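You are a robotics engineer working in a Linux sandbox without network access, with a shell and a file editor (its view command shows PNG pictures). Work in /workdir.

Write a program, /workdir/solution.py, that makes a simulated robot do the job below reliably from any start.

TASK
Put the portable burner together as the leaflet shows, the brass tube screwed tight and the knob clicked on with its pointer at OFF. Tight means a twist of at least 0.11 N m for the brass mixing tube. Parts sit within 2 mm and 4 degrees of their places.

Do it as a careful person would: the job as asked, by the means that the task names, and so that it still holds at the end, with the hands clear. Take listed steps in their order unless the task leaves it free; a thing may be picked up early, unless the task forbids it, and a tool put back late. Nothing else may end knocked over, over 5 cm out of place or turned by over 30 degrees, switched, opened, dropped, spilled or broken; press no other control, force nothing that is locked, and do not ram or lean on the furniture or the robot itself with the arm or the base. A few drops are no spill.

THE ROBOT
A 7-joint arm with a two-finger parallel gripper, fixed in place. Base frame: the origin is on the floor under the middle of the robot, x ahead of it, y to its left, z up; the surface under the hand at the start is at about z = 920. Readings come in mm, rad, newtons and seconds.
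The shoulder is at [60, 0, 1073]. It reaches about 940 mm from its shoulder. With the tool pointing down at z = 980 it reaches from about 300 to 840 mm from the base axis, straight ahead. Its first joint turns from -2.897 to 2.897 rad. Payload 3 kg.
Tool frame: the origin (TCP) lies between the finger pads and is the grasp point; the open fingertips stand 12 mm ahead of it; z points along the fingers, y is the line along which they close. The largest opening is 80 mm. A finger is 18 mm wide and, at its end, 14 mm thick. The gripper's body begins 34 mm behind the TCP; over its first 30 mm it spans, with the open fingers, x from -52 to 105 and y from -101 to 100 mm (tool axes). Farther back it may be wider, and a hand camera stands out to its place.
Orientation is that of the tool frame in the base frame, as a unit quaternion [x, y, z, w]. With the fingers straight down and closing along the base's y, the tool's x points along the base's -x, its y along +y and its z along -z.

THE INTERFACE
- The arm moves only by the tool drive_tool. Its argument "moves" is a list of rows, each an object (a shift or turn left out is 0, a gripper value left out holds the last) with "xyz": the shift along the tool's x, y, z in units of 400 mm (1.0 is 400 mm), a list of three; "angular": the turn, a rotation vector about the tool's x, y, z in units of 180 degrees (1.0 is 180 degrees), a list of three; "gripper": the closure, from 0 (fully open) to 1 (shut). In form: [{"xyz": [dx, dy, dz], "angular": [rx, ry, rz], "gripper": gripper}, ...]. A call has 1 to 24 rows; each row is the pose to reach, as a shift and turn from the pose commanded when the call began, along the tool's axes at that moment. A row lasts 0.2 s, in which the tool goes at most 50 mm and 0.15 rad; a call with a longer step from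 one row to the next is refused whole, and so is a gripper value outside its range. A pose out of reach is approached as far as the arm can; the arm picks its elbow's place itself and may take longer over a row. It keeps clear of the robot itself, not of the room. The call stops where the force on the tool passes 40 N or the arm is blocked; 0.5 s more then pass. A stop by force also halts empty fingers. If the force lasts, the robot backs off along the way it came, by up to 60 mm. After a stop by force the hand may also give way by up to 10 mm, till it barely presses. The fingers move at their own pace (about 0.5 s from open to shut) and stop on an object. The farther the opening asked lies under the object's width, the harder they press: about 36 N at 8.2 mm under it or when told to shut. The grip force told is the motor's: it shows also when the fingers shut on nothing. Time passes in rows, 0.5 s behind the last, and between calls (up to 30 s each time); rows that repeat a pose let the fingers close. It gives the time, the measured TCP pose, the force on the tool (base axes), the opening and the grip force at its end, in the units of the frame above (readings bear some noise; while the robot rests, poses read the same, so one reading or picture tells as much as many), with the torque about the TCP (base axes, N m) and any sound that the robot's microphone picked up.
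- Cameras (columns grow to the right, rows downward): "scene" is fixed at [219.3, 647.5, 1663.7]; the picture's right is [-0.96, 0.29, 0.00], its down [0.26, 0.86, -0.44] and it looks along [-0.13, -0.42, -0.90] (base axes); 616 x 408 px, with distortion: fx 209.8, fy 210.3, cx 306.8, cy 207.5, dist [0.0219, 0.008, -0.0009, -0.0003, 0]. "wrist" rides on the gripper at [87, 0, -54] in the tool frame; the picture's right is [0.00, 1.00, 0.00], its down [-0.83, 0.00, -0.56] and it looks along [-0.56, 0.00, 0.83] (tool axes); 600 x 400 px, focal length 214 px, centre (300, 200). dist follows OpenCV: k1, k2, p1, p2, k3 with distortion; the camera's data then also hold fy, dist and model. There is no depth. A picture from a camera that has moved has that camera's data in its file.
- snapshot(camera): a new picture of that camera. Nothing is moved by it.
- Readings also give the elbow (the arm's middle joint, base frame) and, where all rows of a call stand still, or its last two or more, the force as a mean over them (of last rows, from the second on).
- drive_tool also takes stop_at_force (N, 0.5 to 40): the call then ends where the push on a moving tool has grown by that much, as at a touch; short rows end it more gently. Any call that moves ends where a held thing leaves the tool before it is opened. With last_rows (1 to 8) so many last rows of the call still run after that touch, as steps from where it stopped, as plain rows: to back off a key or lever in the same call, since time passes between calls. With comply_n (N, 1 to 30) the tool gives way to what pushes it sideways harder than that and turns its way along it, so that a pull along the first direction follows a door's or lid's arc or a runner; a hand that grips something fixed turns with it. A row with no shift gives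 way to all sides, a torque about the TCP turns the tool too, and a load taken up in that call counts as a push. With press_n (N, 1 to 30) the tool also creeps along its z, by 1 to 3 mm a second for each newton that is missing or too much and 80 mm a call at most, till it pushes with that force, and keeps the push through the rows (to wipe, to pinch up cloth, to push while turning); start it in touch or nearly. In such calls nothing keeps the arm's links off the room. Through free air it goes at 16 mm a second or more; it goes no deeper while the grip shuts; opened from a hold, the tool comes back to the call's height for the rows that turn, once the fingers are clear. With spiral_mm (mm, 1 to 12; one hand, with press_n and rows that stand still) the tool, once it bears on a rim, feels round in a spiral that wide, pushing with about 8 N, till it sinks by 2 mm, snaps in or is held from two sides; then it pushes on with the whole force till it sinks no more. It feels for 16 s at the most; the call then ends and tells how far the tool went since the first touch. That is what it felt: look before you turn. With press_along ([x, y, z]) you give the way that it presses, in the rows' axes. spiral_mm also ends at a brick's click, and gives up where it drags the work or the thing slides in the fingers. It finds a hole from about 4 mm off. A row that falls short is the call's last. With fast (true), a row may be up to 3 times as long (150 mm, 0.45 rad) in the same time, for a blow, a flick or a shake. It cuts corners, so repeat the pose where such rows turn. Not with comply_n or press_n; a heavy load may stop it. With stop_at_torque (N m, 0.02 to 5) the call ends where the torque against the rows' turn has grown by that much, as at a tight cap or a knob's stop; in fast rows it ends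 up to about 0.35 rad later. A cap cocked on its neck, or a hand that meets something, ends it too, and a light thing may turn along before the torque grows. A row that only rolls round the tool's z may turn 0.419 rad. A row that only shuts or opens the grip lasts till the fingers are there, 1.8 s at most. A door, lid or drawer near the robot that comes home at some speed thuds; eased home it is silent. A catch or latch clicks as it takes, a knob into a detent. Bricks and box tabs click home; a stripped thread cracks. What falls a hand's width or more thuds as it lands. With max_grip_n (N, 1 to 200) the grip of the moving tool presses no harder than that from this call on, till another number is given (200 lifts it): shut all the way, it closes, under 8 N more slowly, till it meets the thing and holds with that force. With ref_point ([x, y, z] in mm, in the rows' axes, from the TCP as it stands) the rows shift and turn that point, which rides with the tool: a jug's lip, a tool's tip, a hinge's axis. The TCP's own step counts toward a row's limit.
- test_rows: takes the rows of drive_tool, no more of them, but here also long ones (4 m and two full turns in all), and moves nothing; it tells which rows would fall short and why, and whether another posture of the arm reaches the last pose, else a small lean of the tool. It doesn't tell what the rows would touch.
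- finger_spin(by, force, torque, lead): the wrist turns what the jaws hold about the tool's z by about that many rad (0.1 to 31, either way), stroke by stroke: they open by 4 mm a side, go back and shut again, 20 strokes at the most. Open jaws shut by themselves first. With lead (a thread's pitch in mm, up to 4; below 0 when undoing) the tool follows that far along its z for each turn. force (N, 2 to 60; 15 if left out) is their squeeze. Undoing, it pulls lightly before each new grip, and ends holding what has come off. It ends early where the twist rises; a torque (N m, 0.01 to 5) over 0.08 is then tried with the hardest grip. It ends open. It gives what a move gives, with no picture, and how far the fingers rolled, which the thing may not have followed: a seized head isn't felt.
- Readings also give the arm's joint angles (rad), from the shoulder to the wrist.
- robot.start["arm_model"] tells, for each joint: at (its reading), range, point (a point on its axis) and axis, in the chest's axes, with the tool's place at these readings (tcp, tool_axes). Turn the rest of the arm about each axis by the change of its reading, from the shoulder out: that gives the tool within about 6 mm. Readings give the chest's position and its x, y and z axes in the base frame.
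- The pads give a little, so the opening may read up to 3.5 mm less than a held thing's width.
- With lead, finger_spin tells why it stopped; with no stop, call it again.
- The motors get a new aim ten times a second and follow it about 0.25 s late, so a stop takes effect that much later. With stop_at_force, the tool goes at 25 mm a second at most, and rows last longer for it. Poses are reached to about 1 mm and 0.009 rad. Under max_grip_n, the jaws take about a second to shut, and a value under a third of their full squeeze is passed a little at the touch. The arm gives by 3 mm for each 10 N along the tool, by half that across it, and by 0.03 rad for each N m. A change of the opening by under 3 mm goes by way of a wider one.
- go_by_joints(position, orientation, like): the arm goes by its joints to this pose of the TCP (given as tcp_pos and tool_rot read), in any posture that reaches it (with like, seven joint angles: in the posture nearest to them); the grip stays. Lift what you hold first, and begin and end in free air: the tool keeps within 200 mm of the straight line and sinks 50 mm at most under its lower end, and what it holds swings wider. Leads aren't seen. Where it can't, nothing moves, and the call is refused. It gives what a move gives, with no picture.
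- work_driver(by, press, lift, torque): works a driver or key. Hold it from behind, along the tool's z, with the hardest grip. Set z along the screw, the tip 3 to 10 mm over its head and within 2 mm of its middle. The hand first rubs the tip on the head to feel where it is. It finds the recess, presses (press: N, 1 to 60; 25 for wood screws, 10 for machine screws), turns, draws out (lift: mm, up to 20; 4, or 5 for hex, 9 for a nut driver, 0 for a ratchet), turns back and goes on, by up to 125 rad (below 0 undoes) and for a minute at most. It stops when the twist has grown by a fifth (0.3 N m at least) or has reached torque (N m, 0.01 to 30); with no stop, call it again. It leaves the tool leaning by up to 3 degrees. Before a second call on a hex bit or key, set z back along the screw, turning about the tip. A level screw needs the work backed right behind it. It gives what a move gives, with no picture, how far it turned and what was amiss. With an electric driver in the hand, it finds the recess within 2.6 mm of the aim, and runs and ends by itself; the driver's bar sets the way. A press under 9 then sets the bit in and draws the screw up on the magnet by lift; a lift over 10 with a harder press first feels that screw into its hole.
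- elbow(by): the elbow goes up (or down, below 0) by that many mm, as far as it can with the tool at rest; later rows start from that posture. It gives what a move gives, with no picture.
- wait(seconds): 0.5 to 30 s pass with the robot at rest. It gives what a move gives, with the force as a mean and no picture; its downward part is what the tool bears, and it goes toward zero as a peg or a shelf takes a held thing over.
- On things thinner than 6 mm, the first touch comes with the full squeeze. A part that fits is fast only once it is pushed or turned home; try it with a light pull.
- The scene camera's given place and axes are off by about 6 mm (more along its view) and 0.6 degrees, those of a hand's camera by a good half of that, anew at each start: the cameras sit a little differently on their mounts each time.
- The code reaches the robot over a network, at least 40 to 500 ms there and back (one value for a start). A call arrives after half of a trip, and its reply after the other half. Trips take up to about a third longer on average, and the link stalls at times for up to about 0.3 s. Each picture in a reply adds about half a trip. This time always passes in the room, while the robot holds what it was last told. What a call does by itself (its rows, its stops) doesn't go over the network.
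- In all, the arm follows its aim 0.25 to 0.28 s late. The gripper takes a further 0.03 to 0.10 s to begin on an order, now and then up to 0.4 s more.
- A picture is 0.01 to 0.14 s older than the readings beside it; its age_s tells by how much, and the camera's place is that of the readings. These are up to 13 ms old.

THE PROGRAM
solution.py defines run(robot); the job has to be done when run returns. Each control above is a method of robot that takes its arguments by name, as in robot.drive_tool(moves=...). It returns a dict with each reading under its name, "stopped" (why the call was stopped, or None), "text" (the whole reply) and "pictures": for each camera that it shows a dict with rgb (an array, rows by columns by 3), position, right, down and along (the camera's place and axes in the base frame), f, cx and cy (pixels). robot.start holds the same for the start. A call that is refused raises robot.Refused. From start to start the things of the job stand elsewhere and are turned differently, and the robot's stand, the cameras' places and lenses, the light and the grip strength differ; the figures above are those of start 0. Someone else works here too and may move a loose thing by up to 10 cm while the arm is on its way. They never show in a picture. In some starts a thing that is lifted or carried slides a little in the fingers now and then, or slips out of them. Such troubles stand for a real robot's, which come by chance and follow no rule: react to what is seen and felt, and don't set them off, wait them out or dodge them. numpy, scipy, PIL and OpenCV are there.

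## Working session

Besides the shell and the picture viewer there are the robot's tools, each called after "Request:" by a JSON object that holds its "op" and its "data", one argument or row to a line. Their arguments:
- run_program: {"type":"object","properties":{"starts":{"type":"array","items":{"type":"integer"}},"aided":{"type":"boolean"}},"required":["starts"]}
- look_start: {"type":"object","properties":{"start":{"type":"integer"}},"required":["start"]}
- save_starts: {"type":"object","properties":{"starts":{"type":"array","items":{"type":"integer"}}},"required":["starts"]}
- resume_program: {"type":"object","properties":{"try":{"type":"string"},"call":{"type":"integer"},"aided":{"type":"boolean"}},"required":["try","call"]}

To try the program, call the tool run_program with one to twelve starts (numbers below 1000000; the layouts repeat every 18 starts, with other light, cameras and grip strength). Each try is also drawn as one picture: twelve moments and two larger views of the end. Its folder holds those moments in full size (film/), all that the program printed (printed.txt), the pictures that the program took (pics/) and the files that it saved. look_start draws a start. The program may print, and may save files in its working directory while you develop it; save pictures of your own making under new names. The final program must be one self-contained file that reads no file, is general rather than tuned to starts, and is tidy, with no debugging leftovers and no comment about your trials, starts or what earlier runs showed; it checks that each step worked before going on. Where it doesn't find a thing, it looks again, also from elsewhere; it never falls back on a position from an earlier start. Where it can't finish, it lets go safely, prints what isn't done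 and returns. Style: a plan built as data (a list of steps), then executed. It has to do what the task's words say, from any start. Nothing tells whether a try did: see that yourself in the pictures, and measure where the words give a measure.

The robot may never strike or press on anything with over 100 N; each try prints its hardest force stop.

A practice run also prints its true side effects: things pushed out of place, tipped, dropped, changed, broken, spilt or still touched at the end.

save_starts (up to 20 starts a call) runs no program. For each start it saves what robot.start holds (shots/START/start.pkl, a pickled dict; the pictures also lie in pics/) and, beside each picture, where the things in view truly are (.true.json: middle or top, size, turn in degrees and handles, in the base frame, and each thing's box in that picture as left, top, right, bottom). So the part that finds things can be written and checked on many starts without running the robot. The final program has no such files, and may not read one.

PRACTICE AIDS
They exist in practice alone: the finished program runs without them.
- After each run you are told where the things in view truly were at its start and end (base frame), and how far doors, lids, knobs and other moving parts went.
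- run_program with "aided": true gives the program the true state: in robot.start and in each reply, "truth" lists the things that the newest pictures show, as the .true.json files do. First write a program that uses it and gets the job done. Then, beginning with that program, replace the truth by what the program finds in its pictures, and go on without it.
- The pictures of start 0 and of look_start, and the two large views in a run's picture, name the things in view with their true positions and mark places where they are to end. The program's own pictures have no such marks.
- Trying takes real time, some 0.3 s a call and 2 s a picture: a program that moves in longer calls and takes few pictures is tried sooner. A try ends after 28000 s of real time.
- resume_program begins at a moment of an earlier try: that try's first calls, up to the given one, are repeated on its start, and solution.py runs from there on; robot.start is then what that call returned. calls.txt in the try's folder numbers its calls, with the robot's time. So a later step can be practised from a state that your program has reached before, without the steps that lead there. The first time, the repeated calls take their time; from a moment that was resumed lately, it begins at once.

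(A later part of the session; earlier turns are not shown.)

```bash
cd /workdir; cat src/05_paint.py src/10_solids.py src/20_vision.py src/22_search.py src/25_relief.py
```

```text
# ---------------------------------------------------------------- paints

COUNTER, IRON, BRASS, BORE, STEEL, RIM, SHADE, WOOD, WHITE, RED, BLUE, HIDDEN = range(12)

GREY, YELLOWNESS, REDNESS = (0.33, 0.34, 0.33), (0.25, 0.15, -1.0), (0.6, -0.6, -0.4)

# A paint's least and greatest lightness and warmth, as logarithms of the ratio to the counter around it.
TINTS = {COUNTER: (-0.7, 0.5, -0.2, 0.25), IRON: (-9, 0.1, -9, -0.06), BRASS: (-9, 9, 0.3, 9),
         RIM: (0.1, 9, -9, 0), SHADE: (-9, 9, -9, -0.03), WHITE: (0.1, 9, -9, 0)}


def contrast_table():
    """For two paints: the mix of red, green and blue that is higher on the first than on the second."""
    table = np.zeros((HIDDEN + 1, HIDDEN + 1, 3))
    pairs = [(p, IRON, GREY) for p in (STEEL, RIM, WHITE)]
    pairs += [(BRASS, p, YELLOWNESS) for p in (COUNTER, STEEL, RIM, SHADE, BLUE, WHITE)]
    pairs += [(BRASS, p, (0.8, 0.3, -0.5)) for p in (IRON, BORE)]
    pairs += [(COUNTER, IRON, (1.2, 0.3, -0.8)), (WOOD, IRON, (0.7, 0.3, 0)), (WOOD, COUNTER, (0.8, 0.2, -1.0)),
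              (RIM, SHADE, GREY), (RIM, COUNTER, (-0.3, 0.2, 0.8)), (RED, STEEL, REDNESS),
              (WHITE, COUNTER, GREY), (WHITE, BLUE, (0.7, 0.3, 0)), (BLUE, COUNTER, (-0.8, 0, 0.7)),
              (BLUE, IRON, (-0.3, 0.2, 0.8))]
    for high, low, mix in pairs:
        table[high, low], table[low, high] = mix, np.negative(mix)
    return table


CONTRAST = contrast_table()


# ---------------------------------------------------------------- shapes

class Spun:
    """A closed (radius, height) outline spun about z; a paint for each of its sides."""

    def __init__(self, outline, paint, at=np.eye(4)):
        self.a = np.array(outline, float)
        self.b = np.roll(self.a, -1, 0)
        self.paints = np.broadcast_to(paint, len(self.a))
        self.at = at

    def hit(self, eye, rays):
        """How far each ray goes till it meets the solid, and the paint there."""
        far = np.full((len(self.a), len(rays)), np.inf)
        for k, ((r0, z0), (r1, z1)) in enumerate(zip(self.a, self.b)):
            if z0 == z1:
                t = (z0 - eye[2]) / rays[:, 2]
                r = np.linalg.norm(eye[:2] + t[:, None] * rays[:, :2], axis=1)
                far[k] = np.where(((r - r0) * (r - r1) <= 0) & (t > 0), t, np.inf)
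            elif r0 or r1:
                slope = (r1 - r0) / (z1 - z0)
                r, dr = r0 + slope * (eye[2] - z0), slope * rays[:, 2]
                a = (rays[:, :2] ** 2).sum(1) - dr ** 2
                b = rays[:, :2] @ eye[:2] - r * dr
                root = np.sqrt(b * b - a * (eye[:2] @ eye[:2] - r * r))
                for t in ((-b - root) / a, (-b + root) / a):
                    z = eye[2] + t * rays[:, 2]
                    far[k] = np.where(((z - z0) * (z - z1) <= 0) & (t > 0) & (t < far[k]), t, far[k])
        return far.min(0), self.paints[far.argmin(0)]

    def edges(self, eye, spacing):
        """Points and directions along its rims and along its sides as the eye sees them."""
        points, along = [], []
        for (r0, z0), (r1, z1) in zip(self.a, self.b):
            if r0 > 0:
                angles = np.linspace(0, 360, int(np.clip(2 * np.pi * r0 / spacing, 16, 120)), endpoint=False)
                points.append(r0 * heading(angles) + (0, 0, z0))
                along.append(heading(angles + 90))
            if r0 == r1 and 0 < r0 < np.hypot(*eye[:2]) and z1 - z0 > 2:
                heights = np.arange(z0 + 1, z1 - 0.5, spacing)
                for side in (-1, 1):
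                    angle = np.arctan2(eye[1], eye[0]) + side * np.arccos(r0 / np.hypot(*eye[:2]))
                    points.append(r0 * heading(np.degrees(angle)) + np.outer(heights, (0, 0, 1)))
                    along.append(np.tile((0.0, 0, 1), (len(heights), 1)))
        return np.concatenate(points), np.concatenate(along)


class Plate:
    """A closed (x, z) outline, drawn out along y to the given thickness."""

    def __init__(self, outline, thick, paint, at=np.eye(4)):
        self.a = np.array(outline, float)
        self.b = np.roll(self.a, -1, 0)
        self.half, self.paint, self.at = thick / 2, paint, at

    def hit(self, eye, rays):
        far = np.full(len(rays), np.inf)
        t_face = (np.copysign(self.half, eye[1]) - eye[1]) / rays[:, 1]
        x, z = eye[0] + t_face * rays[:, 0], eye[2] + t_face * rays[:, 2]
        on_face = np.zeros(len(rays), bool)
        for (x0, z0), (x1, z1) in zip(self.a, self.b):
            on_face ^= ((z0 > z) != (z1 > z)) & (x < x0 + (z - z0) * (x1 - x0) / (z1 - z0))
            cross = rays[:, 0] * (z1 - z0) - rays[:, 2] * (x1 - x0)
            t = ((x0 - eye[0]) * (z1 - z0) - (z0 - eye[2]) * (x1 - x0)) / cross
            s = ((x0 - eye[0]) * rays[:, 2] - (z0 - eye[2]) * rays[:, 0]) / cross
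            met = (s >= 0) & (s <= 1) & (t > 0) & (t < far) & (abs(eye[1] + t * rays[:, 1]) <= self.half)
            far = np.where(met, t, far)
        far = np.where(on_face & (t_face > 0) & (t_face < far), t_face, far)
        return far, np.full(len(rays), self.paint)

    def edges(self, eye, spacing):
        lines = []
        for (x0, z0), (x1, z1) in zip(self.a, self.b):
            h = self.half
            lines += [((x0, y, z0), (x1, y, z1)) for y in (-h, h)] + [((x0, -h, z0), (x0, h, z0))]
        points, along = [np.zeros((0, 3))], [np.zeros((0, 3))]
        for start, end in np.array(lines):
            length = np.linalg.norm(end - start)
            if length > 2.5:
                n = int(np.clip(length / spacing, 1, 30))
                share = 0.5 + (np.arange(n) + 0.5 - n / 2) / n * (length - 2) / length
                points.append(start + np.outer(share, end - start))
                along.append(np.tile(unit(end - start), (n, 1)))
        return np.concatenate(points), np.concatenate(along)


def block(x0, x1, thick, z0, z1, paint, at=np.eye(4)):
    return Plate([(x0, z0), (x1, z0), (x1, z1), (x0, z1)], thick, paint, at)


def disc(radius, z0, z1, paint, at=np.eye(4)):
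    return Spun([(0, z0), (radius, z0), (radius, z1), (0, z1)], paint, at)


def moved(shape, T):
    solids = [copy(solid) for solid in shape]
    for solid in solids:
        solid.at = T @ solid.at
    return solids


def rim_points(shape, spacing):
    """Points along all edges of a shape."""
    return np.concatenate([apply(solid.at, solid.edges(np.zeros(3), spacing)[0]) for solid in shape])


def cast(eye, rays, bodies):
    """For each ray: the distance to the first thing met, its paint and its index in bodies."""
    far = np.full(len(rays), np.inf)
    paint, owner = np.full(len(rays), COUNTER), np.full(len(rays), -1)
    with np.errstate(all="ignore"):
        for k, (shape, T) in enumerate(bodies):
            for solid in shape:
                back = inv(T @ solid.at)
                t, p = solid.hit(apply(back, eye), rays @ back[:3, :3].T)
                nearer = t < far
                far[nearer], paint[nearer], owner[nearer] = t[nearer], p[nearer], k
    return far, paint, owner


# ---------------------------------------------------------------- fitting outlines to pictures

def given_pose(picture):
    """Where the robot holds a picture's camera to have been."""
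    left, _, right = np.linalg.svd(np.stack([picture[k] for k in ("right", "down", "along")], 1))
    T = pose(picture["position"])
    T[:3, :3] = left @ right
    return T


class View:
    """One picture of the hand's camera, with the tool's pose and opening."""

    def __init__(self, picture, mount, tool, gap):
        self.rgb = np.asarray(picture["rgb"], np.float32)
        self.given = given_pose(picture)
        self.camera = self.given @ mount
        self.focal = picture["f"]
        self.centre = np.array([picture["cx"], picture["cy"]]) - 0.5
        self.tool = tool
        self.own = [(gripper_shape(gap), self.tool)]

    @property
    def eye(self):
        return self.camera[:3, 3]

    def pixels(self, points, camera=None):
        q = apply(inv(self.camera if camera is None else camera), points)
        return q[..., :2] / np.maximum(q[..., 2:], 1.0) * self.focal + self.centre

    def rays(self, pixels):
        return unit(np.c_[(pixels - self.centre) / self.focal, np.ones(len(pixels))]) @ self.camera[:3, :3].T

    def slopes(self, blur):
        """The colours' change along columns and rows, as a share of the brightness there."""
        soft = cv2.GaussianBlur(self.rgb, (0, 0), blur)
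        return np.stack(np.gradient(soft, axis=(1, 0)), 2) / (20 + soft.mean(2))[..., None, None]

    def within(self, pixels, margin=3):
        return ((pixels > margin) & (pixels < np.array(self.rgb.shape[1::-1]) - 1 - margin)).all(-1)

    def colours(self, pixels, image=None):
        image = self.rgb if image is None else image
        at = np.clip(pixels, -9, 9999).reshape(-1, 2).astype(np.float32)
        count = len(at)
        at = np.resize(at, (count // 1024 + 1, 1024, 2))
        found = cv2.remap(image, at, None, cv2.INTER_LINEAR, borderMode=cv2.BORDER_REPLICATE)
        return found.reshape(-1, *image.shape[2:])[:count].reshape(pixels.shape[:-1] + image.shape[2:])


class Outline:
    """Those edges of a body that show in a view as a change of paint."""

    def __init__(self, view, shape, T, others=(), spacing=2.0, whole=False):
        self.view = view
        points, along = [], []
        for solid in shape:
            p, a = solid.edges(apply(inv(T @ solid.at), view.eye), spacing)
            points.append(apply(solid.at, p))
            along.append(a @ solid.at[:3, :3].T)
        points, along = np.concatenate(points), np.concatenate(along)
        sight = apply(T, points) - view.eye
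        depth = np.linalg.norm(sight, axis=1)
        across = unit(np.cross(sight, along @ T[:3, :3].T)) * (depth / view.focal)[:, None]
        bodies = [(shape, T)] + ([] if whole else list(others) + view.own)
        clear = 1.0 if whole else 2.2
        rays = unit(np.concatenate([sight + k * across for k in (0.15, -0.15, clear, -clear)]))
        far, paint, owner = (a.reshape(4, -1) for a in cast(view.eye, rays, bodies))
        first = far[:2].argmin(0), np.arange(len(points))
        lighter = np.subtract(owner[0] == 0, owner[1] == 0, dtype=int) * (paint[0] == paint[1])
        mix = CONTRAST[paint[0], paint[1]] + np.outer(lighter, GREY)    # of two things alike, the nearer is better lit
        keep = (owner[first] == 0) & (abs(far[first] - depth) < 4) & mix.any(1)
        keep &= (paint[0] == paint[2]) & (paint[1] == paint[3]) & (whole | view.within(view.pixels(sight + view.eye), 5))
        self.points, self.along, self.mix = points[keep], along[keep], mix[keep]
        self.across = across[keep] @ T[:3, :3]

    def normals(self, T, camera=None):
        """The way across each edge in the picture, towards the side that its mix makes higher."""
        at, along, side = (self.view.pixels(apply(T, self.points + step), camera)
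                           for step in (0, 0.1 * self.along, self.across))
        normal = unit(along - at)[:, ::-1] * (1, -1)
        return normal * np.sign(((side - at) * normal).sum(1))[:, None]

    def search(self, T, reach, camera=None):
        """Looks across each edge for its step in colour, up to reach pixels away."""
        at = self.view.pixels(apply(T, self.points), camera)
        self.normal = self.normals(T, camera)
        along = self.normal[:, ::-1] * (1, -1)
        steps = np.arange(-reach - 2, reach + 2.1, 0.5)
        line = at[:, None] + steps[:, None] * self.normal[:, None]
        colour = sum(self.view.colours(line + k * along[:, None]) for k in (-1, 0, 1)) / 3
        rise = 2 * ndimage.gaussian_filter1d((colour * self.mix[:, None]).sum(2), 1.2, order=1, mode="nearest")
        rise = np.maximum(rise, -0.5 * rise)    # a gleam can reverse a step
        peak = (rise >= np.roll(rise, 1, 1)) & (rise >= np.roll(rise, -1, 1)) & (abs(steps) <= reach)
        best = np.clip((peak * rise * np.exp(-0.5 * (steps / reach) ** 2)).argmax(1), 1, len(steps) - 2)
        rows = np.arange(len(at))
        before, top, after = (rise[rows, best + k] for k in (-1, 0, 1))
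        self.strength = np.where(peak[rows, best], top, 0) / (20 + colour[rows, best].mean(1))
        offset = steps[best] + 0.25 * np.clip((before - after) / np.minimum(before - 2 * top + after, -1e-6), -2, 2)
        self.found = at + offset[:, None] * self.normal
        self.weight = np.clip((self.strength - 0.015) / 0.08, 0, 1)

    def misses(self, T, camera=None):
        return ((self.view.pixels(apply(T, self.points), camera) - self.found) * self.normal).sum(1)


@dataclass
class Fit:
    pose: np.ndarray
    share: float      # of the edge points, the share that lies on a step in colour
    count: int        # how many edge points showed
    mount: np.ndarray

    @property
    def evidence(self):
        """How many more edge points are in place than are not."""
        return self.count * (2 * self.share - 1)


def fit(views, shape, T, slack, others=(), reaches=(8, 4, 2, 2), frame=None, mount_slack=None):
    """Fits a body's pose to the views.

    slack is how far each of its three shifts and turns may be off (0: it is known), along the base's axes
    or those of frame. With mount_slack, the camera's seat on the hand is fitted as well.
    """
    frame = pose(T[:3, 3]) if frame is None else frame
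    slack = np.concatenate([slack, np.zeros(6) if mount_slack is None else mount_slack])
    free = slack > 0

    def unpack(x):
        full = np.zeros(12)
        full[free] = x * slack[free]
        return frame @ pose(full[:3], full[3:6]) @ inv(frame) @ T, pose(full[6:9], full[9:])

    def misses(x):
        body, mount = unpack(x)
        return np.concatenate([o.misses(body, o.view.camera @ mount) for o in outlines])

    x, outlines = np.zeros(free.sum()), []
    for k, reach in enumerate(reaches):
        body, mount = unpack(x)
        if k % 2 == 0:
            outlines = [o for o in (Outline(v, shape, body, others) for v in views) if len(o.points)]
            if not outlines:
                return Fit(T, 0.0, 0, np.eye(4))
        for o in outlines:
            o.search(body, reach, o.view.camera @ mount)
        weight = np.concatenate([o.weight for o in outlines])
        for scale in (reach / 2, reach / 3, reach / 4, reach / 5):
            r = misses(x)
            J = np.stack([misses(x + 0.01 * e) - r for e in np.eye(len(x))], 1) / 0.01
            w = weight / (1 + (r / scale) ** 2) ** 2
            x = x - np.linalg.solve(J.T @ (J * w[:, None]) + np.eye(len(x)), J.T @ (w * r) + x)
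    body, mount = unpack(x)
    good = (abs(misses(x)) < 0.9) & (weight > 0.15)
    return Fit(body, good.mean(), len(good), mount)


def best_fit(views, shape, starts, slack, others, **options):
    """The best of the fits from several starting poses."""
    return max((fit(views, shape, T, slack, others, **options) for T in starts), key=lambda found: found.evidence)


# ---------------------------------------------------------------- searching pictures

def depth_map(view, bodies, cell=3):
    """How far the camera sees at each pixel before one of the bodies or the hand is in the way."""
    height, width = view.rgb.shape[:2]
    pixels = np.stack(np.meshgrid(np.arange(1, width, cell), np.arange(1, height, cell)), -1)
    far = cast(view.eye, view.rays(pixels.reshape(-1, 2)), list(bodies) + view.own)[0].reshape(pixels.shape[:2])
    return cv2.resize(np.minimum(far, 1e4), (width, height), interpolation=cv2.INTER_NEAREST)


class Scanner:
    """Scores places for a body by how well its outline would lie along steps in colour."""

    def __init__(self, views, others, step, any_ground=False):
        self.views, self.step, self.any_ground = views, step, any_ground
        self.depths = [depth_map(view, others) for view in views]
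        self.blurs = [max(1, 0.4 * step * view.focal / (view.eye[2] - TABLE_Z)) for view in views]
        self.slopes = [view.slopes(blur) for view, blur in zip(views, self.blurs)]
        self.tried = []

    def scan(self, shape, turn, spots):
        """Tries the body, turned so, at all the spots."""
        tiles = np.unique(np.round(spots[:, :2] / (30 * self.step)), axis=0, return_inverse=True)[1].ravel()
        agree, seen = np.zeros((2, len(spots)))
        for tile in set(tiles):
            members = np.flatnonzero(tiles == tile)
            middle = spots[members].mean(0)
            T = shifted(turn, middle)
            for view, slope, depth, blur in zip(self.views, self.slopes, self.depths, self.blurs):
                outline = Outline(view, shape, T, spacing=self.step, whole=True)
                points = apply(T, outline.points) + (spots[members] - middle)[:, None]
                pixels = view.pixels(points)
                column, row = np.moveaxis(np.clip(pixels + 0.5, 0, np.array(depth.shape[::-1]) - 1).astype(int), -1, 0)
                shows = view.within(pixels) & (np.linalg.norm(points - view.eye, axis=-1) < depth[row, column] + 5)
                rise = np.einsum("spdc,pc->spd", slope[row, column], outline.mix)
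                match = (rise * outline.normals(T)).sum(-1) / (np.linalg.norm(rise, axis=-1) + 0.02 / blur)
                agree[members] += (match ** (1 + self.any_ground) * shows).sum(1) / max(len(outline.points), 1)
                seen[members] += shows.sum(1) / max(len(outline.points), 1)
        score = agree / (seen + 0.25)
        self.tried += [(score[k], shifted(turn, spots[k])) for k in np.argsort(-score)[:60]]

    def best(self, count, gap):
        """The best scores, 1 at most, and their poses, which lie at least gap apart."""
        found = []
        for score, T in sorted(self.tried, key=lambda tried: -tried[0]):
            if len(found) < count and all(apart(T, other) >= gap for _, other in found):
                found.append((score, T))
        return found


def grid(frame, xs, ys, step, z):
    x, y = np.meshgrid(np.arange(xs[0], xs[1] + 1, step), np.arange(ys[0], ys[1] + 1, step))
    spots = apply(frame, np.stack([x.ravel(), y.ravel(), 0 * x.ravel()], 1))
    spots[:, 2] = z
    return spots


def likeness(views, shape, T, others):
    """How well the colours within and around a body's outline suit its paints, from 0 to 1."""
    tally = {}
    for view in views:
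        corners = view.pixels(apply(T, rim_points(shape, 20)))
        low, high = np.maximum(corners.min(0) - 12, 0), np.minimum(corners.max(0) + 12, view.rgb.shape[1::-1])
        pixels = np.stack(np.meshgrid(np.arange(low[0], high[0]), np.arange(low[1], high[1])), -1)
        if not pixels.size:
            continue
        bodies = [(shape, T)] + list(others) + view.own
        _, paint, owner = (a.reshape(pixels.shape[:2]) for a in cast(view.eye, view.rays(pixels.reshape(-1, 2)), bodies))
        away = ndimage.distance_transform_edt(owner != 0)
        around = (owner < 0) & (away > 4) & (away < 12)
        if not (owner == 0).any() or around.sum() < 20:
            continue
        colour = np.log(view.colours(pixels) + 4)
        ratio = colour - np.median(colour[around], 0)
        light, warm = ratio.mean(2), ratio[..., 0] - ratio[..., 2]
        judged = (owner == 0) | (owner < 0) & (away > 1.5) & (away <= 4)
        for kind, (dark, bright, cold, hot) in TINTS.items():
            suits = (light > dark) & (light < bright) & (warm > cold) & (warm < hot)
            tally.setdefault(kind, []).extend(suits[judged & (paint == kind)])
    return min([np.mean(suits) for suits in tally.values() if len(suits) > 5], default=0.0)


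def turn_to_ribs(views, shape, T):
    """Turns the pose of a brass cylinder end for end, if need be, so that its ribbed end is its top."""
    radius, height = shape[0].a.max(0)

    def ribbing(low):
        total = 0
        for view in views:
            ways = bearing_in(T, view.camera) + np.arange(-45, 46, 2)
            band = radius * heading(ways) + np.arange(low, low + 4.1)[:, None, None] * (0, 0, 1)
            light = np.log(view.colours(view.pixels(apply(T, band))).mean((0, 2)) + 10)
            total += ndimage.gaussian_filter1d(light, 1.5, order=2, mode="nearest")[4:-4].std()
        return total

    upside_down = ribbing(3) > ribbing(height - 7) * 4 ** T[2, 2]
    return T @ END_FOR_END if upside_down else T


def turn_to_mark(views, T):
    """Of the four ways that the case may stand on its slots, the one with the red mark at OFF; None if it is hidden."""
    poses = [T @ flat(0, 0, 0, turn) for turn in (0, 90, 180, 270)]
    patch = np.add(OFF_MARK, box_points((-8, 8), (-8, 8), (0, 0), 2))
    red = np.array([[np.log(view.colours(view.pixels(apply(T, patch))) + 20) @ (1, -1, 0) for view in views] for T in poses])
    red = (red.max(2) - np.median(red, 2)).max(1)
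    return poses[red.argmax()] if red.max() > 0.15 + np.median(red) else None


def turn_to_pointer(views, T):
    """Turns a knob's pose so that its x lies along the white bar on its top, if that shows."""
    def light(way, aside):
        points = apply(T, along[:, None, None] * heading(way) + aside * heading(way + 90) + (0, 0, POINTER_TOP))
        return sum(view.colours(view.pixels(points)).mean(-1) for view in views)

    views = [view for view in views if unit(apply(inv(T), view.eye) - (0, 0, POINTER_TOP))[2] > 0.25]
    if not views:
        return T
    along, across, ways = np.arange(2, 14.6, 0.5), np.arange(-6, 6.1, 0.25), np.arange(0, 360, 3)
    bar, left, right = (light(ways, aside).mean(0) for aside in (0, 4.5, -4.5))
    T = T @ flat(0, 0, 0, ways[ndimage.gaussian_filter1d(bar - np.maximum(left, right), 2, mode="wrap").argmax()])
    for _ in range(3):
        rise = ndimage.gaussian_filter1d(light(0, across[:, None]), 3, order=1, mode="nearest")
        flanked = np.maximum(rise[:, :-20] - rise[:, 20:], 0) ** 4
        middles = flanked @ across[10:-10] / (flanked.sum(1) + 1e-9)
        T = T @ flat(0, 0, 0, np.degrees(np.polyfit(along, middles, 1)[0]))
    return T


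# ---------------------------------------------------------------- room to move

class Relief:
    """The heights of the bodies as seen from above, grown by each of several margins."""
    CELL = 2
    CORNER, SIZE = np.array([-400, -1000]), np.array([760, 1000])
    MARGINS = np.array([0, 2, 4, 6, 8, 12, 16, 20])

    def __init__(self, bodies):
        heights = np.zeros(self.SIZE, np.float32)
        for shape, T in bodies:
            rim = apply(T, rim_points(shape, 5))
            (x0, y0), (x1, y1) = self.cells(rim.min(0) - 20), self.cells(rim.max(0) + 20)
            places = np.moveaxis(np.mgrid[x0:x1, y0:y1], 0, -1) * self.CELL + self.CORNER
            eye = np.array([0, 0, 1e6])
            rays = unit(np.c_[places.reshape(-1, 2), np.full(places.size // 2, TABLE_Z)] - eye)
            top = eye[2] + rays[:, 2] * cast(eye, rays, [(shape, T)])[0]
            heights[x0:x1, y0:y1] = np.maximum(heights[x0:x1, y0:y1], top.reshape(places.shape[:2]))
        self.floor = np.maximum(cv2.erode(heights, np.ones((3, 3))), TABLE_Z)
        sizes = 2 * self.MARGINS[1:] // self.CELL + 1
        self.heights = np.stack([cv2.dilate(heights, cv2.getStructuringElement(cv2.MORPH_ELLIPSE, (size, size))) + margin
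                                 for size, margin in zip(sizes, self.MARGINS[1:])], -1)

    def cells(self, points):
        return np.clip(np.round((points[..., :2] - self.CORNER) / self.CELL), 0, self.SIZE - 1).astype(int)

    def fall(self, points):
        """How far each set of points would fall till one of them comes to rest on something."""
        cells = self.cells(points)
        return (points[..., 2] - self.floor[cells[..., 0], cells[..., 1]]).min(-1)

    def room(self, points):
        """For each point, the widest margin that it keeps from the bodies and from the space under them."""
        cells = self.cells(points)
        return self.MARGINS[(points[..., 2:] > self.heights[cells[..., 0], cells[..., 1]]).sum(-1)]
```

```bash
cd /workdir; cat src/30_arm.py; cat dev/log.py dev/lib.py dev/mk.sh dev/x_roll.py dev/t_roll.py; ls dev runs
```

```text
# ---------------------------------------------------------------- moving the arm

REACH, FOLDED = 706, 230    # the greatest and the least stretch


def tool_down(xyz, yaw):
    return flat(*xyz, yaw) @ POINT_DOWN


def tool_yaw(T):
    """The way the hand faces, seen from above: from its camera towards its fingers."""
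    return yaw_of(T @ POINT_DOWN)


def bearing(T):
    return bearing_in(pose(SHOULDER), T)


def wrist_turn(T):
    """The hand's yaw against the line from the shoulder; the last joint allows -119 to 209."""
    return wrap(tool_yaw(T) - bearing(T) - 45) + 45


def stretch(T):
    """How far the wrist's middle joint is from the shoulder."""
    along, across = apply(inv(T), SHOULDER)[2] + 210, np.hypot(*apply(inv(T), SHOULDER)[:2])
    return np.hypot(along, across - 88)


def at_height(T, z):
    """The pose straight above T, leaning outward as far as the arm needs to get there."""
    for lean in range(0, 40, 2):
        raised = pose(turn=lean * heading(bearing(T) - 90)) @ T
        raised[:3, 3] = *T[:2, 3], z
        if stretch(raised) < REACH - 10:
            break
    return raised


def line(start, goal, pace):
    """Poses along a straight line, gentle at both ends, turning the way the wrist allows."""
    spin = wrist_turn(goal) - wrist_turn(start) + wrap(bearing(goal) - bearing(start))
    lean = turn_of(flat(0, 0, 0, -spin) @ goal @ inv(start))
    way = goal[:3, 3] - start[:3, 3]
    need = max(np.linalg.norm(way) / pace, (abs(spin) + np.linalg.norm(lean)) / 8.3)
    count = 1
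    while (steps := np.minimum(np.minimum(np.arange(count), np.arange(count)[::-1]) + 1, 3) / 3).sum() < need:
        count += 1
    poses = []
    for share in np.cumsum(steps) / steps.sum():
        T = flat(0, 0, 0, share * spin) @ pose(turn=share * lean) @ start
        T[:3, 3] = start[:3, 3] + share * way
        poses.append(T)
    return poses


class Arm:
    """The robot, driven by poses in the base frame."""

    def __init__(self, robot):
        self.robot = robot
        self.mount = np.eye(4)    # the camera's true pose against the given one
        self.offsets = []         # the camera's given places on the tool, against the usual one
        self.catch = None         # the last sound of a catch: "snap" as it takes, "pop" as it lets go
        self.note(robot.start)
        self.aim = self.goal = self.pose

    def listen(self, reply):
        for word in re.findall("snap|pop", str(reply.get("heard"))):
            self.catch = word
        return reply

    def note(self, reply):
        self.reply, self.gap = reply, reply["finger_gap"]
        self.pose = pose(reply["tcp_pos"])
        self.pose[:3, :3] = Rotation.from_quat(reply["tool_rot"]).as_matrix()
        return self.listen(reply)

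    def ask(self, control, **arguments):
        try:
            return self.note(getattr(self.robot, control)(**arguments))
        except self.robot.Refused as refusal:
            raise Setback(refusal) from None

    def drive(self, poses, gap=None, **options):
        """Runs through the poses in one call; tells whether it was stopped."""
        rows = []
        for T in poses:
            step = inv(self.aim) @ T
            rows.append({"xyz": (step[:3, 3] / 400).tolist(), "angular": (turn_of(step) / 180).tolist()})
            if gap is not None:
                rows[-1]["gripper"] = float(np.clip(1 - gap / 80, 0, 1))
        reply = self.ask("drive_tool", moves=rows, **options)
        off = inv(poses[-1]) @ self.pose
        lost = reply["stopped"] or "press_n" in options or np.linalg.norm(off[:3, 3]) > 2.5
        trust = 0.7 if np.linalg.norm(step[:3, 3]) > 60 else 0.35
        self.aim = self.pose if lost else poses[-1] @ pose(trust * off[:3, 3], trust * turn_of(off))
        return bool(reply["stopped"])

    def move(self, goal, pace=42, gap=None, **options):
        """Goes straight to the goal at up to pace mm a row; tells whether it was stopped."""
        self.goal, poses = goal, line(self.aim, goal, pace) + [goal]
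        while poses:
            if self.drive(poses[:24], gap, **options):
                return True
            poses = line(self.aim, goal, pace) + [goal] if len(poses) > 24 else []
        return False

    def lift(self, by, pace=42, **options):
        return self.move(shifted(self.aim, (0, 0, by)), pace, **options)

    def settle(self, goal):
        """Makes up for what the arm still lacks of a pose that it has nearly reached."""
        for _ in range(2):
            way, turn = (goal - self.aim)[:3, 3], turn_of(goal @ inv(self.aim))
            if np.linalg.norm(way * (1, 1, 0.4)) > 0.25 or np.linalg.norm(turn) > 0.3:
                self.move(goal, 10)

    def open_to(self, gap):
        self.drive([self.aim], gap)

    def call(self, control, **arguments):
        """Uses one of the robot's own controls."""
        reply = self.ask(control, **arguments)
        self.aim = self.pose
        return reply

    def look(self):
        """Takes a picture; its camera's place tells the tool's pose more finely than the readings do."""
        picture = self.listen(self.robot.snapshot(camera="wrist"))["pictures"]["wrist"]
        self.offsets.append((inv(self.pose) @ given_pose(picture) - CAMERA_ON_TOOL)[:3, 3])
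        off = np.mean(self.offsets, 0)
        self.pose = given_pose(picture) @ inv(shifted(CAMERA_ON_TOOL, off * (abs(off) > 0.8)))
        return View(picture, self.mount, self.pose, self.gap)




# ---- development layer
import pickle as _pk, time as _time, traceback as _tb, sys as _sys
np.set_printoptions(suppress=True, linewidth=250, precision=1)
_F = open('log.txt', 'w', buffering=1)
_S = {'n': 0, 'job': None, 'truth': None}
_SKIP = ('clock', 'tcp_pos', 'tool_rot', 'wrist_force', 'moment', 'finger_gap', 'grip_force', 'joint', 'elbow', 'chest', 'mean force')
def _log(*a): print(*a, file=_F)
def _who():
    f = _sys._getframe(2); out = []
    while f and len(out) < 3:
        if f.f_code.co_name not in ('go', 'move', 'drive', 'w', '<listcomp>', '<genexpr>', 'lift', 'call', 'ask', 'look') and not f.f_code.co_name.startswith('_'): out.append(f.f_code.co_name)
        f = f.f_back
    return '<'.join(out[:2])
def _d(T): return f"{T[:3,3]} r{turn_of(T)}"
def _true(t):
    T = flat(*t['centre'][:2], t['foot_top_z'][0], t['yaw']); n = t['name']
    if 'case' in n: T = T @ pose((0, 19, 58))
    if 'wok' in n and t['tilt'] < 20: T = T @ pose((22.3, 0, 0))
    if 'knob' in n: T = T @ flat(0, 0, 0, 90)
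    return T
def _near(thing, T):
    c = [t for t in _S['truth'] or [] if t['name'] == thing.kind.name or 'case' in t['name'] and thing.kind is CASE]
    if not c: return ''
    t = min(c, key=lambda t: apart(_true(t), T))
    return f" TRUE-me {(_true(t) - T)[:3,3]} yaw {wrap(yaw_of(_true(t)) - yaw_of(T)):.0f} tilt {t['tilt']}"
class _Robot:
    def __init__(s, r): s.r = r; s.start = r.start; s.Refused = r.Refused
    def __getattr__(s, name):
        def w(**k):
            rep = getattr(s.r, name)(**k); _S['n'] += 1
            if name == 'snapshot':
                _S['truth'] = rep.get('truth'); j = _S['job']; pic = dict(rep['pictures'][k['camera']]); pic['rgb'] = cv2.imencode('.png', np.asarray(pic['rgb']))[1]
                th = j.scene.things
                _pk.dump({'pic': pic, 'mount': j.arm.mount, 'gap': j.arm.gap, 'off': np.mean(j.arm.offsets + [np.zeros(3)], 0), 'keys': list(rep), 'truth': rep.get('truth'),
                          'things': [(t.place if not t.leads or t is j.case else None, th.index(t.on) if isinstance(t.on, Thing) else None if t.on is None else 'arm') for t in th]}, open(f"snap_{_S['n']:03d}_{_who().replace('<', '-')}.pkl", 'wb'))
                _log(f"{_S['n']:3d} look {_who()}")
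                seen = _S.setdefault('seen', {})
                for i, t in enumerate(rep.get('truth') or []):
                    if 'wok' in t['name'] and t['tilt'] < 20: continue
                    old = seen.get(t['name']); seen[t['name']] = t
                    if old and not (j.held and j.held.kind.name == t['name']) and (np.linalg.norm(np.subtract(old['centre'], t['centre'])) > 4 or abs(old['tilt'] - t['tilt']) > 4): _log('    MOVED', t['name'], old['centre'], '->', t['centre'], 'yaw', old['yaw'], t['yaw'], 'tilt', t['tilt'])
            else:
                _pk.dump((name, k, {a: b for a, b in rep.items() if a not in ('pictures', 'truth')}), _D)
                o = {a: b for a, b in k.items() if a not in ('moves', 'press_along')}
                _log(f"{_S['n']:3d} {rep['clock']:6.1f} {name[:6]} {_who()} n{len(k.get('moves', []))} {o or ''} p={np.array(rep['tcp_pos'])} F={np.array(rep['wrist_force'])} gap={rep['finger_gap']} q3={rep['joint angles'][2]:.1f}", ' | '.join(l[:110] for l in rep['text'].split('\n') if not l.startswith(_SKIP)))
            return rep
        return w
def _wrap(cls, name, after):
    old = getattr(cls, name)
    def w(s, *a, **k):
        r = old(s, *a, **k); after(s, r, *a, **k); return r
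    setattr(cls, name, w)
_wrap(Scene, 'judge', lambda s, r, thing, views, T, *a: _log(f"    judge {thing.kind.name} {r.pose[:2,3]} moved {apart(r.pose, T):.1f} share {r.share:.2f}/{r.count}{_near(thing, r.pose)}") if 'search' not in _who() else None)
_wrap(Scene, 'search', lambda s, r, thing, *a, **k: _log(f"    search {thing.kind.name} {r}" + (f" {thing.pose[:2,3]}{_near(thing, thing.pose)}" if r else '')))
_wrap(Scene, 'search_fallen', lambda s, r, thing, *a: _log(f"    FALLEN {thing.kind.name} {r} tilts {len(a[2])} " + (f"{_d(thing.pose)}{_near(thing, thing.pose)}" if r else '') + f" cpu {_time.process_time():.0f}"))
def _fit(*a, **k):
    r = _fit0(*a, **k)
    if _sys._getframe(1).f_code.co_name != 'gain': _S['last'] = r
    return r
_fit0, fit = fit, _fit
_wrap(Scene, 'inspect', lambda s, r, thing, views: _log(f"    SEATED {thing.kind.name} {'ABSENT ' if r is None else ''}{_d(inv(thing.pose) @ _S['last'].pose)} share {_S['last'].share:.2f}/{_S['last'].count} views {len(views)}{_near(thing, thing.pose)} cpu {_time.process_time():.0f}"))
_wrap(Scene, 'gain', lambda s, r, thing, views, found: _log(f"    gain {thing.kind.name} {r:.0f} of {found.evidence:.0f} ({found.share:.2f}) at {found.pose[:3,3]} tilt {tilt_of(found.pose):.0f}"))
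_wrap(Scene, 'examine', lambda s, r, thing, views: _log(f"    EXAMINE {thing.kind.name} mid {apply(thing.pose, (0, 0, 14))} axis {thing.pose[:3,2]*10} share {_S['fit'].share:.2f}/{_S['fit'].count}", [(t['centre'], t['tilt'], t['yaw']) for t in _S['truth'] or [] if t['name'] == thing.kind.name]))
def _bf(*a, **k):
    r = _bf0(*a, **k); _S['fit'] = r; _S['starts'] = len(a[2]); return r
_bf0, best_fit = best_fit, _bf
def _hold(s, r, *a):
    if not s.hold.shows and not a: return
    f = _S.get('fit') if s.hold.shows else None
    _log(f"    hold {s.held.place[:3,3]} lean {(s.held.place[:2,2]*57.3)}" + (f" fit {f.share:.2f}/{f.count}/{_S['starts']}" if f else '') + _near(s.held, s.held.pose))
_wrap(Job, 'check_hold', _hold)
_D = open('drives.pkl', 'wb', buffering=0)
_wrap(Job, 'miss', lambda s, r, seat: _log(f"    miss {r} turn {turn_of(s.held.pose @ inv(seat.pose))}"))
_wrap(Job, 'approach', lambda s, r, *a: _log(f"    grasp cost {r[0].cost:.1f} lean {180 - tilt_of(r[0].tool()):.0f} wrist {wrist_turn(r[0].tool()):.0f} width {r[0].hold.width} {'stop' if r[0].seat.on is None else ''} cpu {_time.process_time():.0f}"))
_wrap(Job, '__init__', lambda s, r, *a: _S.update(job=s))
_wrap(Setback, '__init__', lambda s, r, *a: _log('SETBACK', a))
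_wrap(Stuck, '__init__', lambda s, r, *a: _log('STUCK', a))
_fp = Job.fit_part
def _fit_part(s, step): _log('=====', step.part.name); return _fp(s, step)
Job.fit_part = _fit_part
_run = run
def run(robot):
    try: _run(_Robot(robot))
    except Exception: _log(_tb.format_exc()); print(_tb.format_exc()[-600:])
import glob,pickle,sys
for f in sorted(glob.glob('/workdir/src/*.py')): exec(compile(open(f).read(),f,'exec'))
from PIL import Image
from scipy.optimize import least_squares
LOG=[]
def trace(*a): LOG.append(a)
np.set_printoptions(suppress=True,linewidth=200,precision=2)
def load(f): return pickle.load(open(f,'rb'))
def overlay(view,items,scale=4,pad=25,others=(),box=None,gamma=1.3):
    """items: (shape,T)"""
    os_=[]
    for k,(shape,T) in enumerate(items):
        o=Outline(view,shape,T,list(others)+[b for j,b in enumerate(items) if j!=k])
        if len(o.points): o.search(T,2); os_.append((o,view.pixels(apply(T,o.points)),o.misses(T)))
    if box is None:
        if os_:
            P=np.concatenate([p for o,p,m in os_]); box=np.r_[np.maximum(P.min(0)-pad,0),P.max(0)+pad].astype(int)
        else: box=(0,0,600,400)
    im=view.rgb[box[1]:box[3],box[0]:box[2]]; im=(255*(im/255)**(1/gamma)).astype('u1')
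    if scale>20: scale=scale/max(im.shape[:2])
    im=cv2.resize(im,None,fx=scale,fy=scale,interpolation=cv2.INTER_CUBIC)
    for o,p,m in os_:
        for q,w,e in zip(p,o.weight,m):
            c=(0,255,0) if w>.15 and abs(e)<.9 else (255,0,0)
            cv2.circle(im,tuple(((q-box[:2]+.5)*scale-.5).round().astype(int).tolist()),1,c,-1)
    return im
def save(ims,out='/workdir/v/a.png',cols=2):
    h=max(i.shape[0] for i in ims); w=max(i.shape[1] for i in ims)
    W=np.zeros((h*((len(ims)+cols-1)//cols),w*cols,3),'u1')
    for k,i in enumerate(ims): W[(k//cols)*h:(k//cols)*h+i.shape[0],(k%cols)*w:(k%cols)*w+i.shape[1]]=i
    Image.fromarray(W).save(out)
def snaps(run): return {'_'.join(f.split('/')[-1].split('_')[2:])[:-4]:load(f) for f in sorted(glob.glob(f'/workdir/runs/{run}*/snap*.pkl'))}
def dimfit(views,make,d0,T,slack,others=(),mount_slack=np.zeros(6),dslack=1.0,iters=4):
    """fit dims too (dev only). make(d)->shape with the same topology"""
    d=np.array(d0,float); slack=np.r_[slack,mount_slack]; free=slack>0; x=np.zeros(free.sum()); dslack=np.broadcast_to(dslack,len(d))
    def unpack(x):
        full=np.zeros(12); full[free]=x*slack[free]; return T@pose(full[:3],full[3:6]),pose(full[6:9],full[9:])
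    for it in range(iters):
        reach=(5,3,2,2,2,2,2)[it]
        body,mount=unpack(x); os_=[]; D=[]
        for v in views:
            old=v.camera; v.camera=old@mount
            o=Outline(v,make(d),body,others); 
            if len(o.points):
                o.search(body,reach)
                # derivative of points wrt dims by nearest edge points
                def pts(dd):
                    P=[]
                    for s in make(dd): P.append(apply(s.at,s.edges(apply(inv(body@s.at),v.eye),2.0)[0]))
                    return np.concatenate(P)
                from scipy.spatial import cKDTree
                G=[]
                for k in range(len(d)):
                    e=np.eye(len(d))[k]*1e-4; P=pts(d+e); dist,i=cKDTree(P).query(o.points); g=(P[i]-o.points)/1e-4; g[dist>1e-3]=0; G.append(g)
                os_.append(o); D.append(np.array(G))
            v.camera=old
        P0=[o.points.copy() for o in os_]
        def res(y):
            body,mount=unpack(y[:len(x)]); out=[]
            for o,G,P in zip(os_,D,P0):
                o.points=P+np.einsum('k,kij->ij',y[len(x):],G); out.append(o.misses(body,o.view.camera@mount)*np.sqrt(o.weight))
            return np.concatenate(out+[y[:len(x)]*.5,(d+y[len(x):]-d0)/dslack*.5])
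        r=least_squares(res,np.r_[x,0*d],loss='cauchy',f_scale=reach/5)
        x=r.x[:len(x)]; d=d+r.x[len(x):]
    body,mount=unpack(x)
    print('dims',d,'pos',body[:3,3],'yaw %.2f tilt %.2f'%(yaw_of(body),tilt_of(body)),'mount',mount[:3,3],turn_of(mount),'med',np.median(abs(r.fun)).round(3),len(r.fun))
    return d,body,mount
def lsn(run): return sorted(glob.glob(f'/workdir/runs/{run}*/snap*.pkl'))
def vw(f):
    d=load(f); return mkview(d) if d['pic']['rgb'].shape[1]==600 else View(d['pic'])
TC1 = flat(457.56, 33.4, 978, -91.63)
def desc(T): return f"{T[:3,3]} yaw={yaw_of(T):.1f} zax={T[:2,2]*57.3}"
import json,time
def layout(s):
    """merged truth of layout s%18"""
    th=[]
    L=[json.load(open(f'/workdir/shots/{s%18}/pics/000_{c}.true.json'))['things'] for c in ('scene','wrist')]+[load(f)['truth'] for f in glob.glob(f'/workdir/runs/01[34]_start{18+s%18}/snap*')]
    for l in L:
        for t in l:
            if not any(t['name']==u['name'] and np.linalg.norm(np.subtract(t['centre'],u['centre']))<5 for u in th): th.append(t)
    out={}
    for t in th:
        T=flat(*t['centre'][:2],t['foot_top_z'][0],t['yaw']); n=t['name']
        if 'case' in n: T=T@pose((0,19,58))
        if 'wok' in n: T=T@pose((22.3,0,0)); out.setdefault('wok',[]).append(T); continue
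        if 'knob' in n: T=T@flat(0,0,0,90)
        out[n]=T
    return out
def survey(s): return {f.split('_')[-1][:-4]:vw(f) for f in sorted(glob.glob(f'/workdir/runs/01[34]_start{s}/snap*'))}
def csurvey(s):
    V=survey(s); C,M=load('/workdir/dev/cal.pkl')[s]
    for v in V.values(): v.camera=v.given@M
    return V,C
NAMES={'brass mixing tube':TUBE,'drip ring':DRIP_RING,'large burner crown':LARGE_CROWN,'cap ring':CAP_RING,'small burner crown':SMALL_CROWN,'small burner cap':SMALL_CAP,'gas knob':KNOB}
def ld(f):
    d=load(f); d['pic']['rgb']=cv2.imdecode(d['pic']['rgb'],1); d['view']=mkview(d) if d['pic']['rgb'].shape[1]==600 else None
    S=Scene(); arm=type('A',(),{})(); arm.pose=d['view'].tool if d['view'] else None
    for t,(p,on) in zip(S.things,d['things']): t.place=p; t.on=None if on is None else arm if on=='arm' else S.things[on]
    d['scene']=S; d['arm']=arm; return d
def sn(run,n): return ld(sorted(glob.glob(f'/workdir/runs/{run}/snap_{n:03d}_*') or glob.glob(f'/workdir/runs/{run}*/snap_{n:03d}_*'))[0])

def mkview(d):
    off=d.get('off',np.zeros(3)); return View(d['pic'],d['mount'],given_pose(d['pic'])@inv(shifted(CAMERA_ON_TOOL,off*(abs(off)>0.8))),d['gap'])
def true_pose(t):
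    T = flat(*t['centre'][:2], t['foot_top_z'][0], t['yaw']); n = t['name']
    if 'case' in n: T = T @ pose((0, 19, 58))
    if 'wok' in n and t['tilt'] < 20: T = T @ pose((22.3, 0, 0))
    if 'knob' in n: T = T @ flat(0, 0, 0, 90)
    return T
def held_of(d): return next((t for t in d['scene'].things if t.on is d['arm']),None)
def truth_of(d,t,T=None):
    c=[u for u in d['truth'] or [] if u['name']==t.kind.name]
    return min(c,key=lambda u:np.linalg.norm((true_pose(u)-(t.pose if T is None else T))[:3,3])) if c else None
#!/bin/bash
cd /workdir; cat src/*.py dev/log.py "$@" > solution.py; python3 -m pyflakes solution.py 2>/dev/null; python3 -c "import ast;ast.parse(open('solution.py').read())"

_fp2 = Job.fit_part
_laid = []
def _carry(s, thing, target):
    for _ in range(4):
        seat = s.pick_up([thing], target); s.put_aside(seat)
        if np.linalg.norm((seat.pose - target.pose)[:3, 2:]) < 0.1: return
def _fit_part2(s, step):
    if step.part is DRIP_RING: step = PLAN[4]
    if step.part is SMALL_CROWN and step in _laid and s.scene.of(SMALL_CROWN)[0].known and tilt_of(s.scene.of(SMALL_CROWN)[0].pose) < 9: raise Stuck('harness')
    if step.part in (TUBE, SMALL_CROWN) and step not in _laid:
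        _laid.append(step)
        rng = np.random.default_rng(int(abs(s.case.pose[1, 3]) * 10) + len(_laid)); mode = rng.choice(['lie', 'flip'])
        _log('===== LAY', mode); print(mode, end=' ')
        thing = s.scene.of(step.part)[0]; s.locate(thing); hold = step.part.holds[1]; hold.final = True
        try:
            R = Relief(s.scene.bodies(thing)); rim = rim_points(step.part.shape, 8)
            spots = [s.case.pose @ flat(x, y, -58) for x, y in rng.uniform((130, -150), (330, 120), (300, 2))]
            spots = [T for T in spots if R.room(apply(T, np.concatenate([r * heading(ALL_ROUND) for r in (10, 30, 50)]))).min() >= 8]
            ways = step.part.ways_to_lie(10)[1:]
            targets = [Thing(step.part, T @ ways[rng.integers(36)]) for T in spots] if mode == 'lie' else [Thing(step.part, s.case.pose @ T @ pose((0, 0, 28), (180, 0, 0))) for T in LEDGES]
            for target in targets[:4]:
                try: s.easiest([thing], target)
                except Setback: continue
                _carry(s, thing, target); break
        finally: hold.final = False
        _log('===== LOST', _d(thing.pose), thing.pose[:3, 2] * 10)
        thing.lose([flat(*(thing.pose[:3, 3] + rng.normal(0, 30, 3)))])
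    if step.part is SMALL_CROWN:
        for _ in range(3):
            seat = s.pick_up(s.scene.of(SMALL_CROWN), Thing(step.part, step.seat, s.case))
            if seat.on: raise Stuck('harness')
            s.put_aside(seat)
    return _fp2(s, step)
Job.fit_part = _fit_part2
exec(open('/workdir/dev/t_plan.py').read().split('def job')[0])
def job(s):
    S=scene(s); out=[]; J=Job.__new__(Job); J.scene=S; J.case=S.case; rng=np.random.default_rng(s); t0=time.process_time()
    for st in PLAN[:5]:
        kind=st.part; seat=Thing(kind,st.seat,S.case); t=S.of(kind)[0]
        if kind is TUBE: J.vacated=[]
        J.vacated.append(flat(*t.pose[:2,3],920)); home=t.pose
        if kind in (TUBE,SMALL_CROWN):
          for flip in (0,0,1):
            R=Relief(S.bodies(t)); W=kind.ways_to_lie(15)[1:]; rim=rim_points(kind.shape,5); keep=list(J.vacated)
            while True:
                a=rng.random(); at=a*home[:2,3]+(1-a)*seat.pose[:2,3]+rng.normal(0,50,2); T=flat(*at,0)@(pose((0,0,28),(180,0,0)) if flip else W[rng.integers(24)])
                T=shifted(T,(0,0,-R.fall(apply(T,rim)))); low=apply(T,rim)[:,2].min()
                if min(abs(low-np.array([920,978])))<1.5 and R.room(apply(T,rim)+(0,0,3*(low>960))).min()>0: break
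            t.put(T); o='c' if low>960 else 't'; o+='F'*flip
            for k in range(4):
                try: g=J.easiest([t],seat)
                except Setback: o+='NONE'; break
                o+=f"{g.cost:.0f}/{180-tilt_of(g.tool()):.0f}"
                if t.pose[2,3]<TABLE_Z+1: J.vacated.append(flat(*t.pose[:2,3],920))
                t.put(g.seat.pose,g.seat.on)
                if g.seat.on: break
                o+='>' if tilt_of(t.pose)>45 else '^'
            out.append(o); J.vacated=keep
        t.put(seat.pose,S.case)
    return f"{s%18:2d} "+'  '.join(out)+f" {time.process_time()-t0:.0f}s"
from multiprocessing import Pool
with Pool(2) as p:
    for r in p.imap(job,[int(a) for a in sys.argv[1:]] or range(18,36)): print(r,flush=True)
dev:
ba.py
base.py
cal.pkl
dbg.py
drops.py
e1.py
e10.py
e11.py
e12.py
e13.py
e14.py
e15.py
e16.py
e17.py
e18.py
e19.py
e2.py
e20.py
e21.py
e3.py
e30.py
e31.py
e32.py
e33.py
e34.py
e4.py
e5.py
e6.py
e7.py
e8.py
e9.py
knobhand.pkl
l.sh
lean41.pkl
lib.py
log.py
m.sh
meas.py
mk.sh
mkresume.py
mont.py
ortho.py
scene18.pkl
scene19.pkl
scene20.pkl
scene21.pkl
scene22.pkl
scene23.pkl
scene24.pkl
scene25.pkl
scene26.pkl
scene27.pkl
scene28.pkl
scene29.pkl
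scene30.pkl
scene31.pkl
scene32.pkl
scene33.pkl
scene34.pkl
scene35.pkl
t_absent.py
t_end.py
t_fallen.py
t_fallen2.py
t_find.py
t_hover.py
t_knob.py
t_knob2.py
t_knob3.py
t_lean.py
t_lying.py
t_plan.py
t_roll.py
t_seat.py
t_seat2.py
t_slide.py
t_wokhold.py
x_knob.py
x_lay.py
x_resume.py
x_roll.py

runs:
002_start1
003_start1
004_start1
005_start1
006_start1
007_start1
008_start1
009_start1
010_start1
011_start1
012_start1
013_start18
013_start19
013_start20
013_start21
013_start22
013_start23
013_start24
013_start25
013_start26
014_start27
014_start28
014_start29
014_start30
014_start31
014_start32
014_start33
014_start34
014_start35
015_start1
016_start1
016_start2
016_start6
017_start1
017_start10
017_start11
017_start2
017_start6
017_start8
018_start36
018_start39
018_start40
018_start41
018_start43
018_start44
018_start45
018_start48
018_start49
018_start50
018_start51
018_start53
019_start39
019_start41
019_start50
019_start51
019_start57
019_start58
019_start59
019_start61
019_start63
019_start66
019_start71
019_start8
020_start41
020_start50
020_start58
020_start59
020_start60
020_start61
020_start62
020_start64
020_start66
020_start67
020_start71
020_start8
021_start50
022_start0
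022_start1
022_start10
022_start17
022_start2
022_start21
022_start3
022_start4
022_start5
022_start6
022_start7
022_start9
023_start0
023_start11
023_start2
023_start21
024_start21
024_start3
024_start4
024_start41
024_start50
024_start59
024_start6
024_start62
024_start63
024_start7
024_start8
024_start9
025_start0
025_start1
025_start10
025_start11
025_start12
025_start13
025_start2
025_start5
026_start0
026_start1
026_start10
026_start11
026_start13
026_start2
027_start0
027_start10
027_start14
027_start2
027_start5
028_start3
028_start4
028_start41
028_start72
028_start73
028_start74
028_start75
028_start76
028_start77
028_start78
028_start79
028_start8
```

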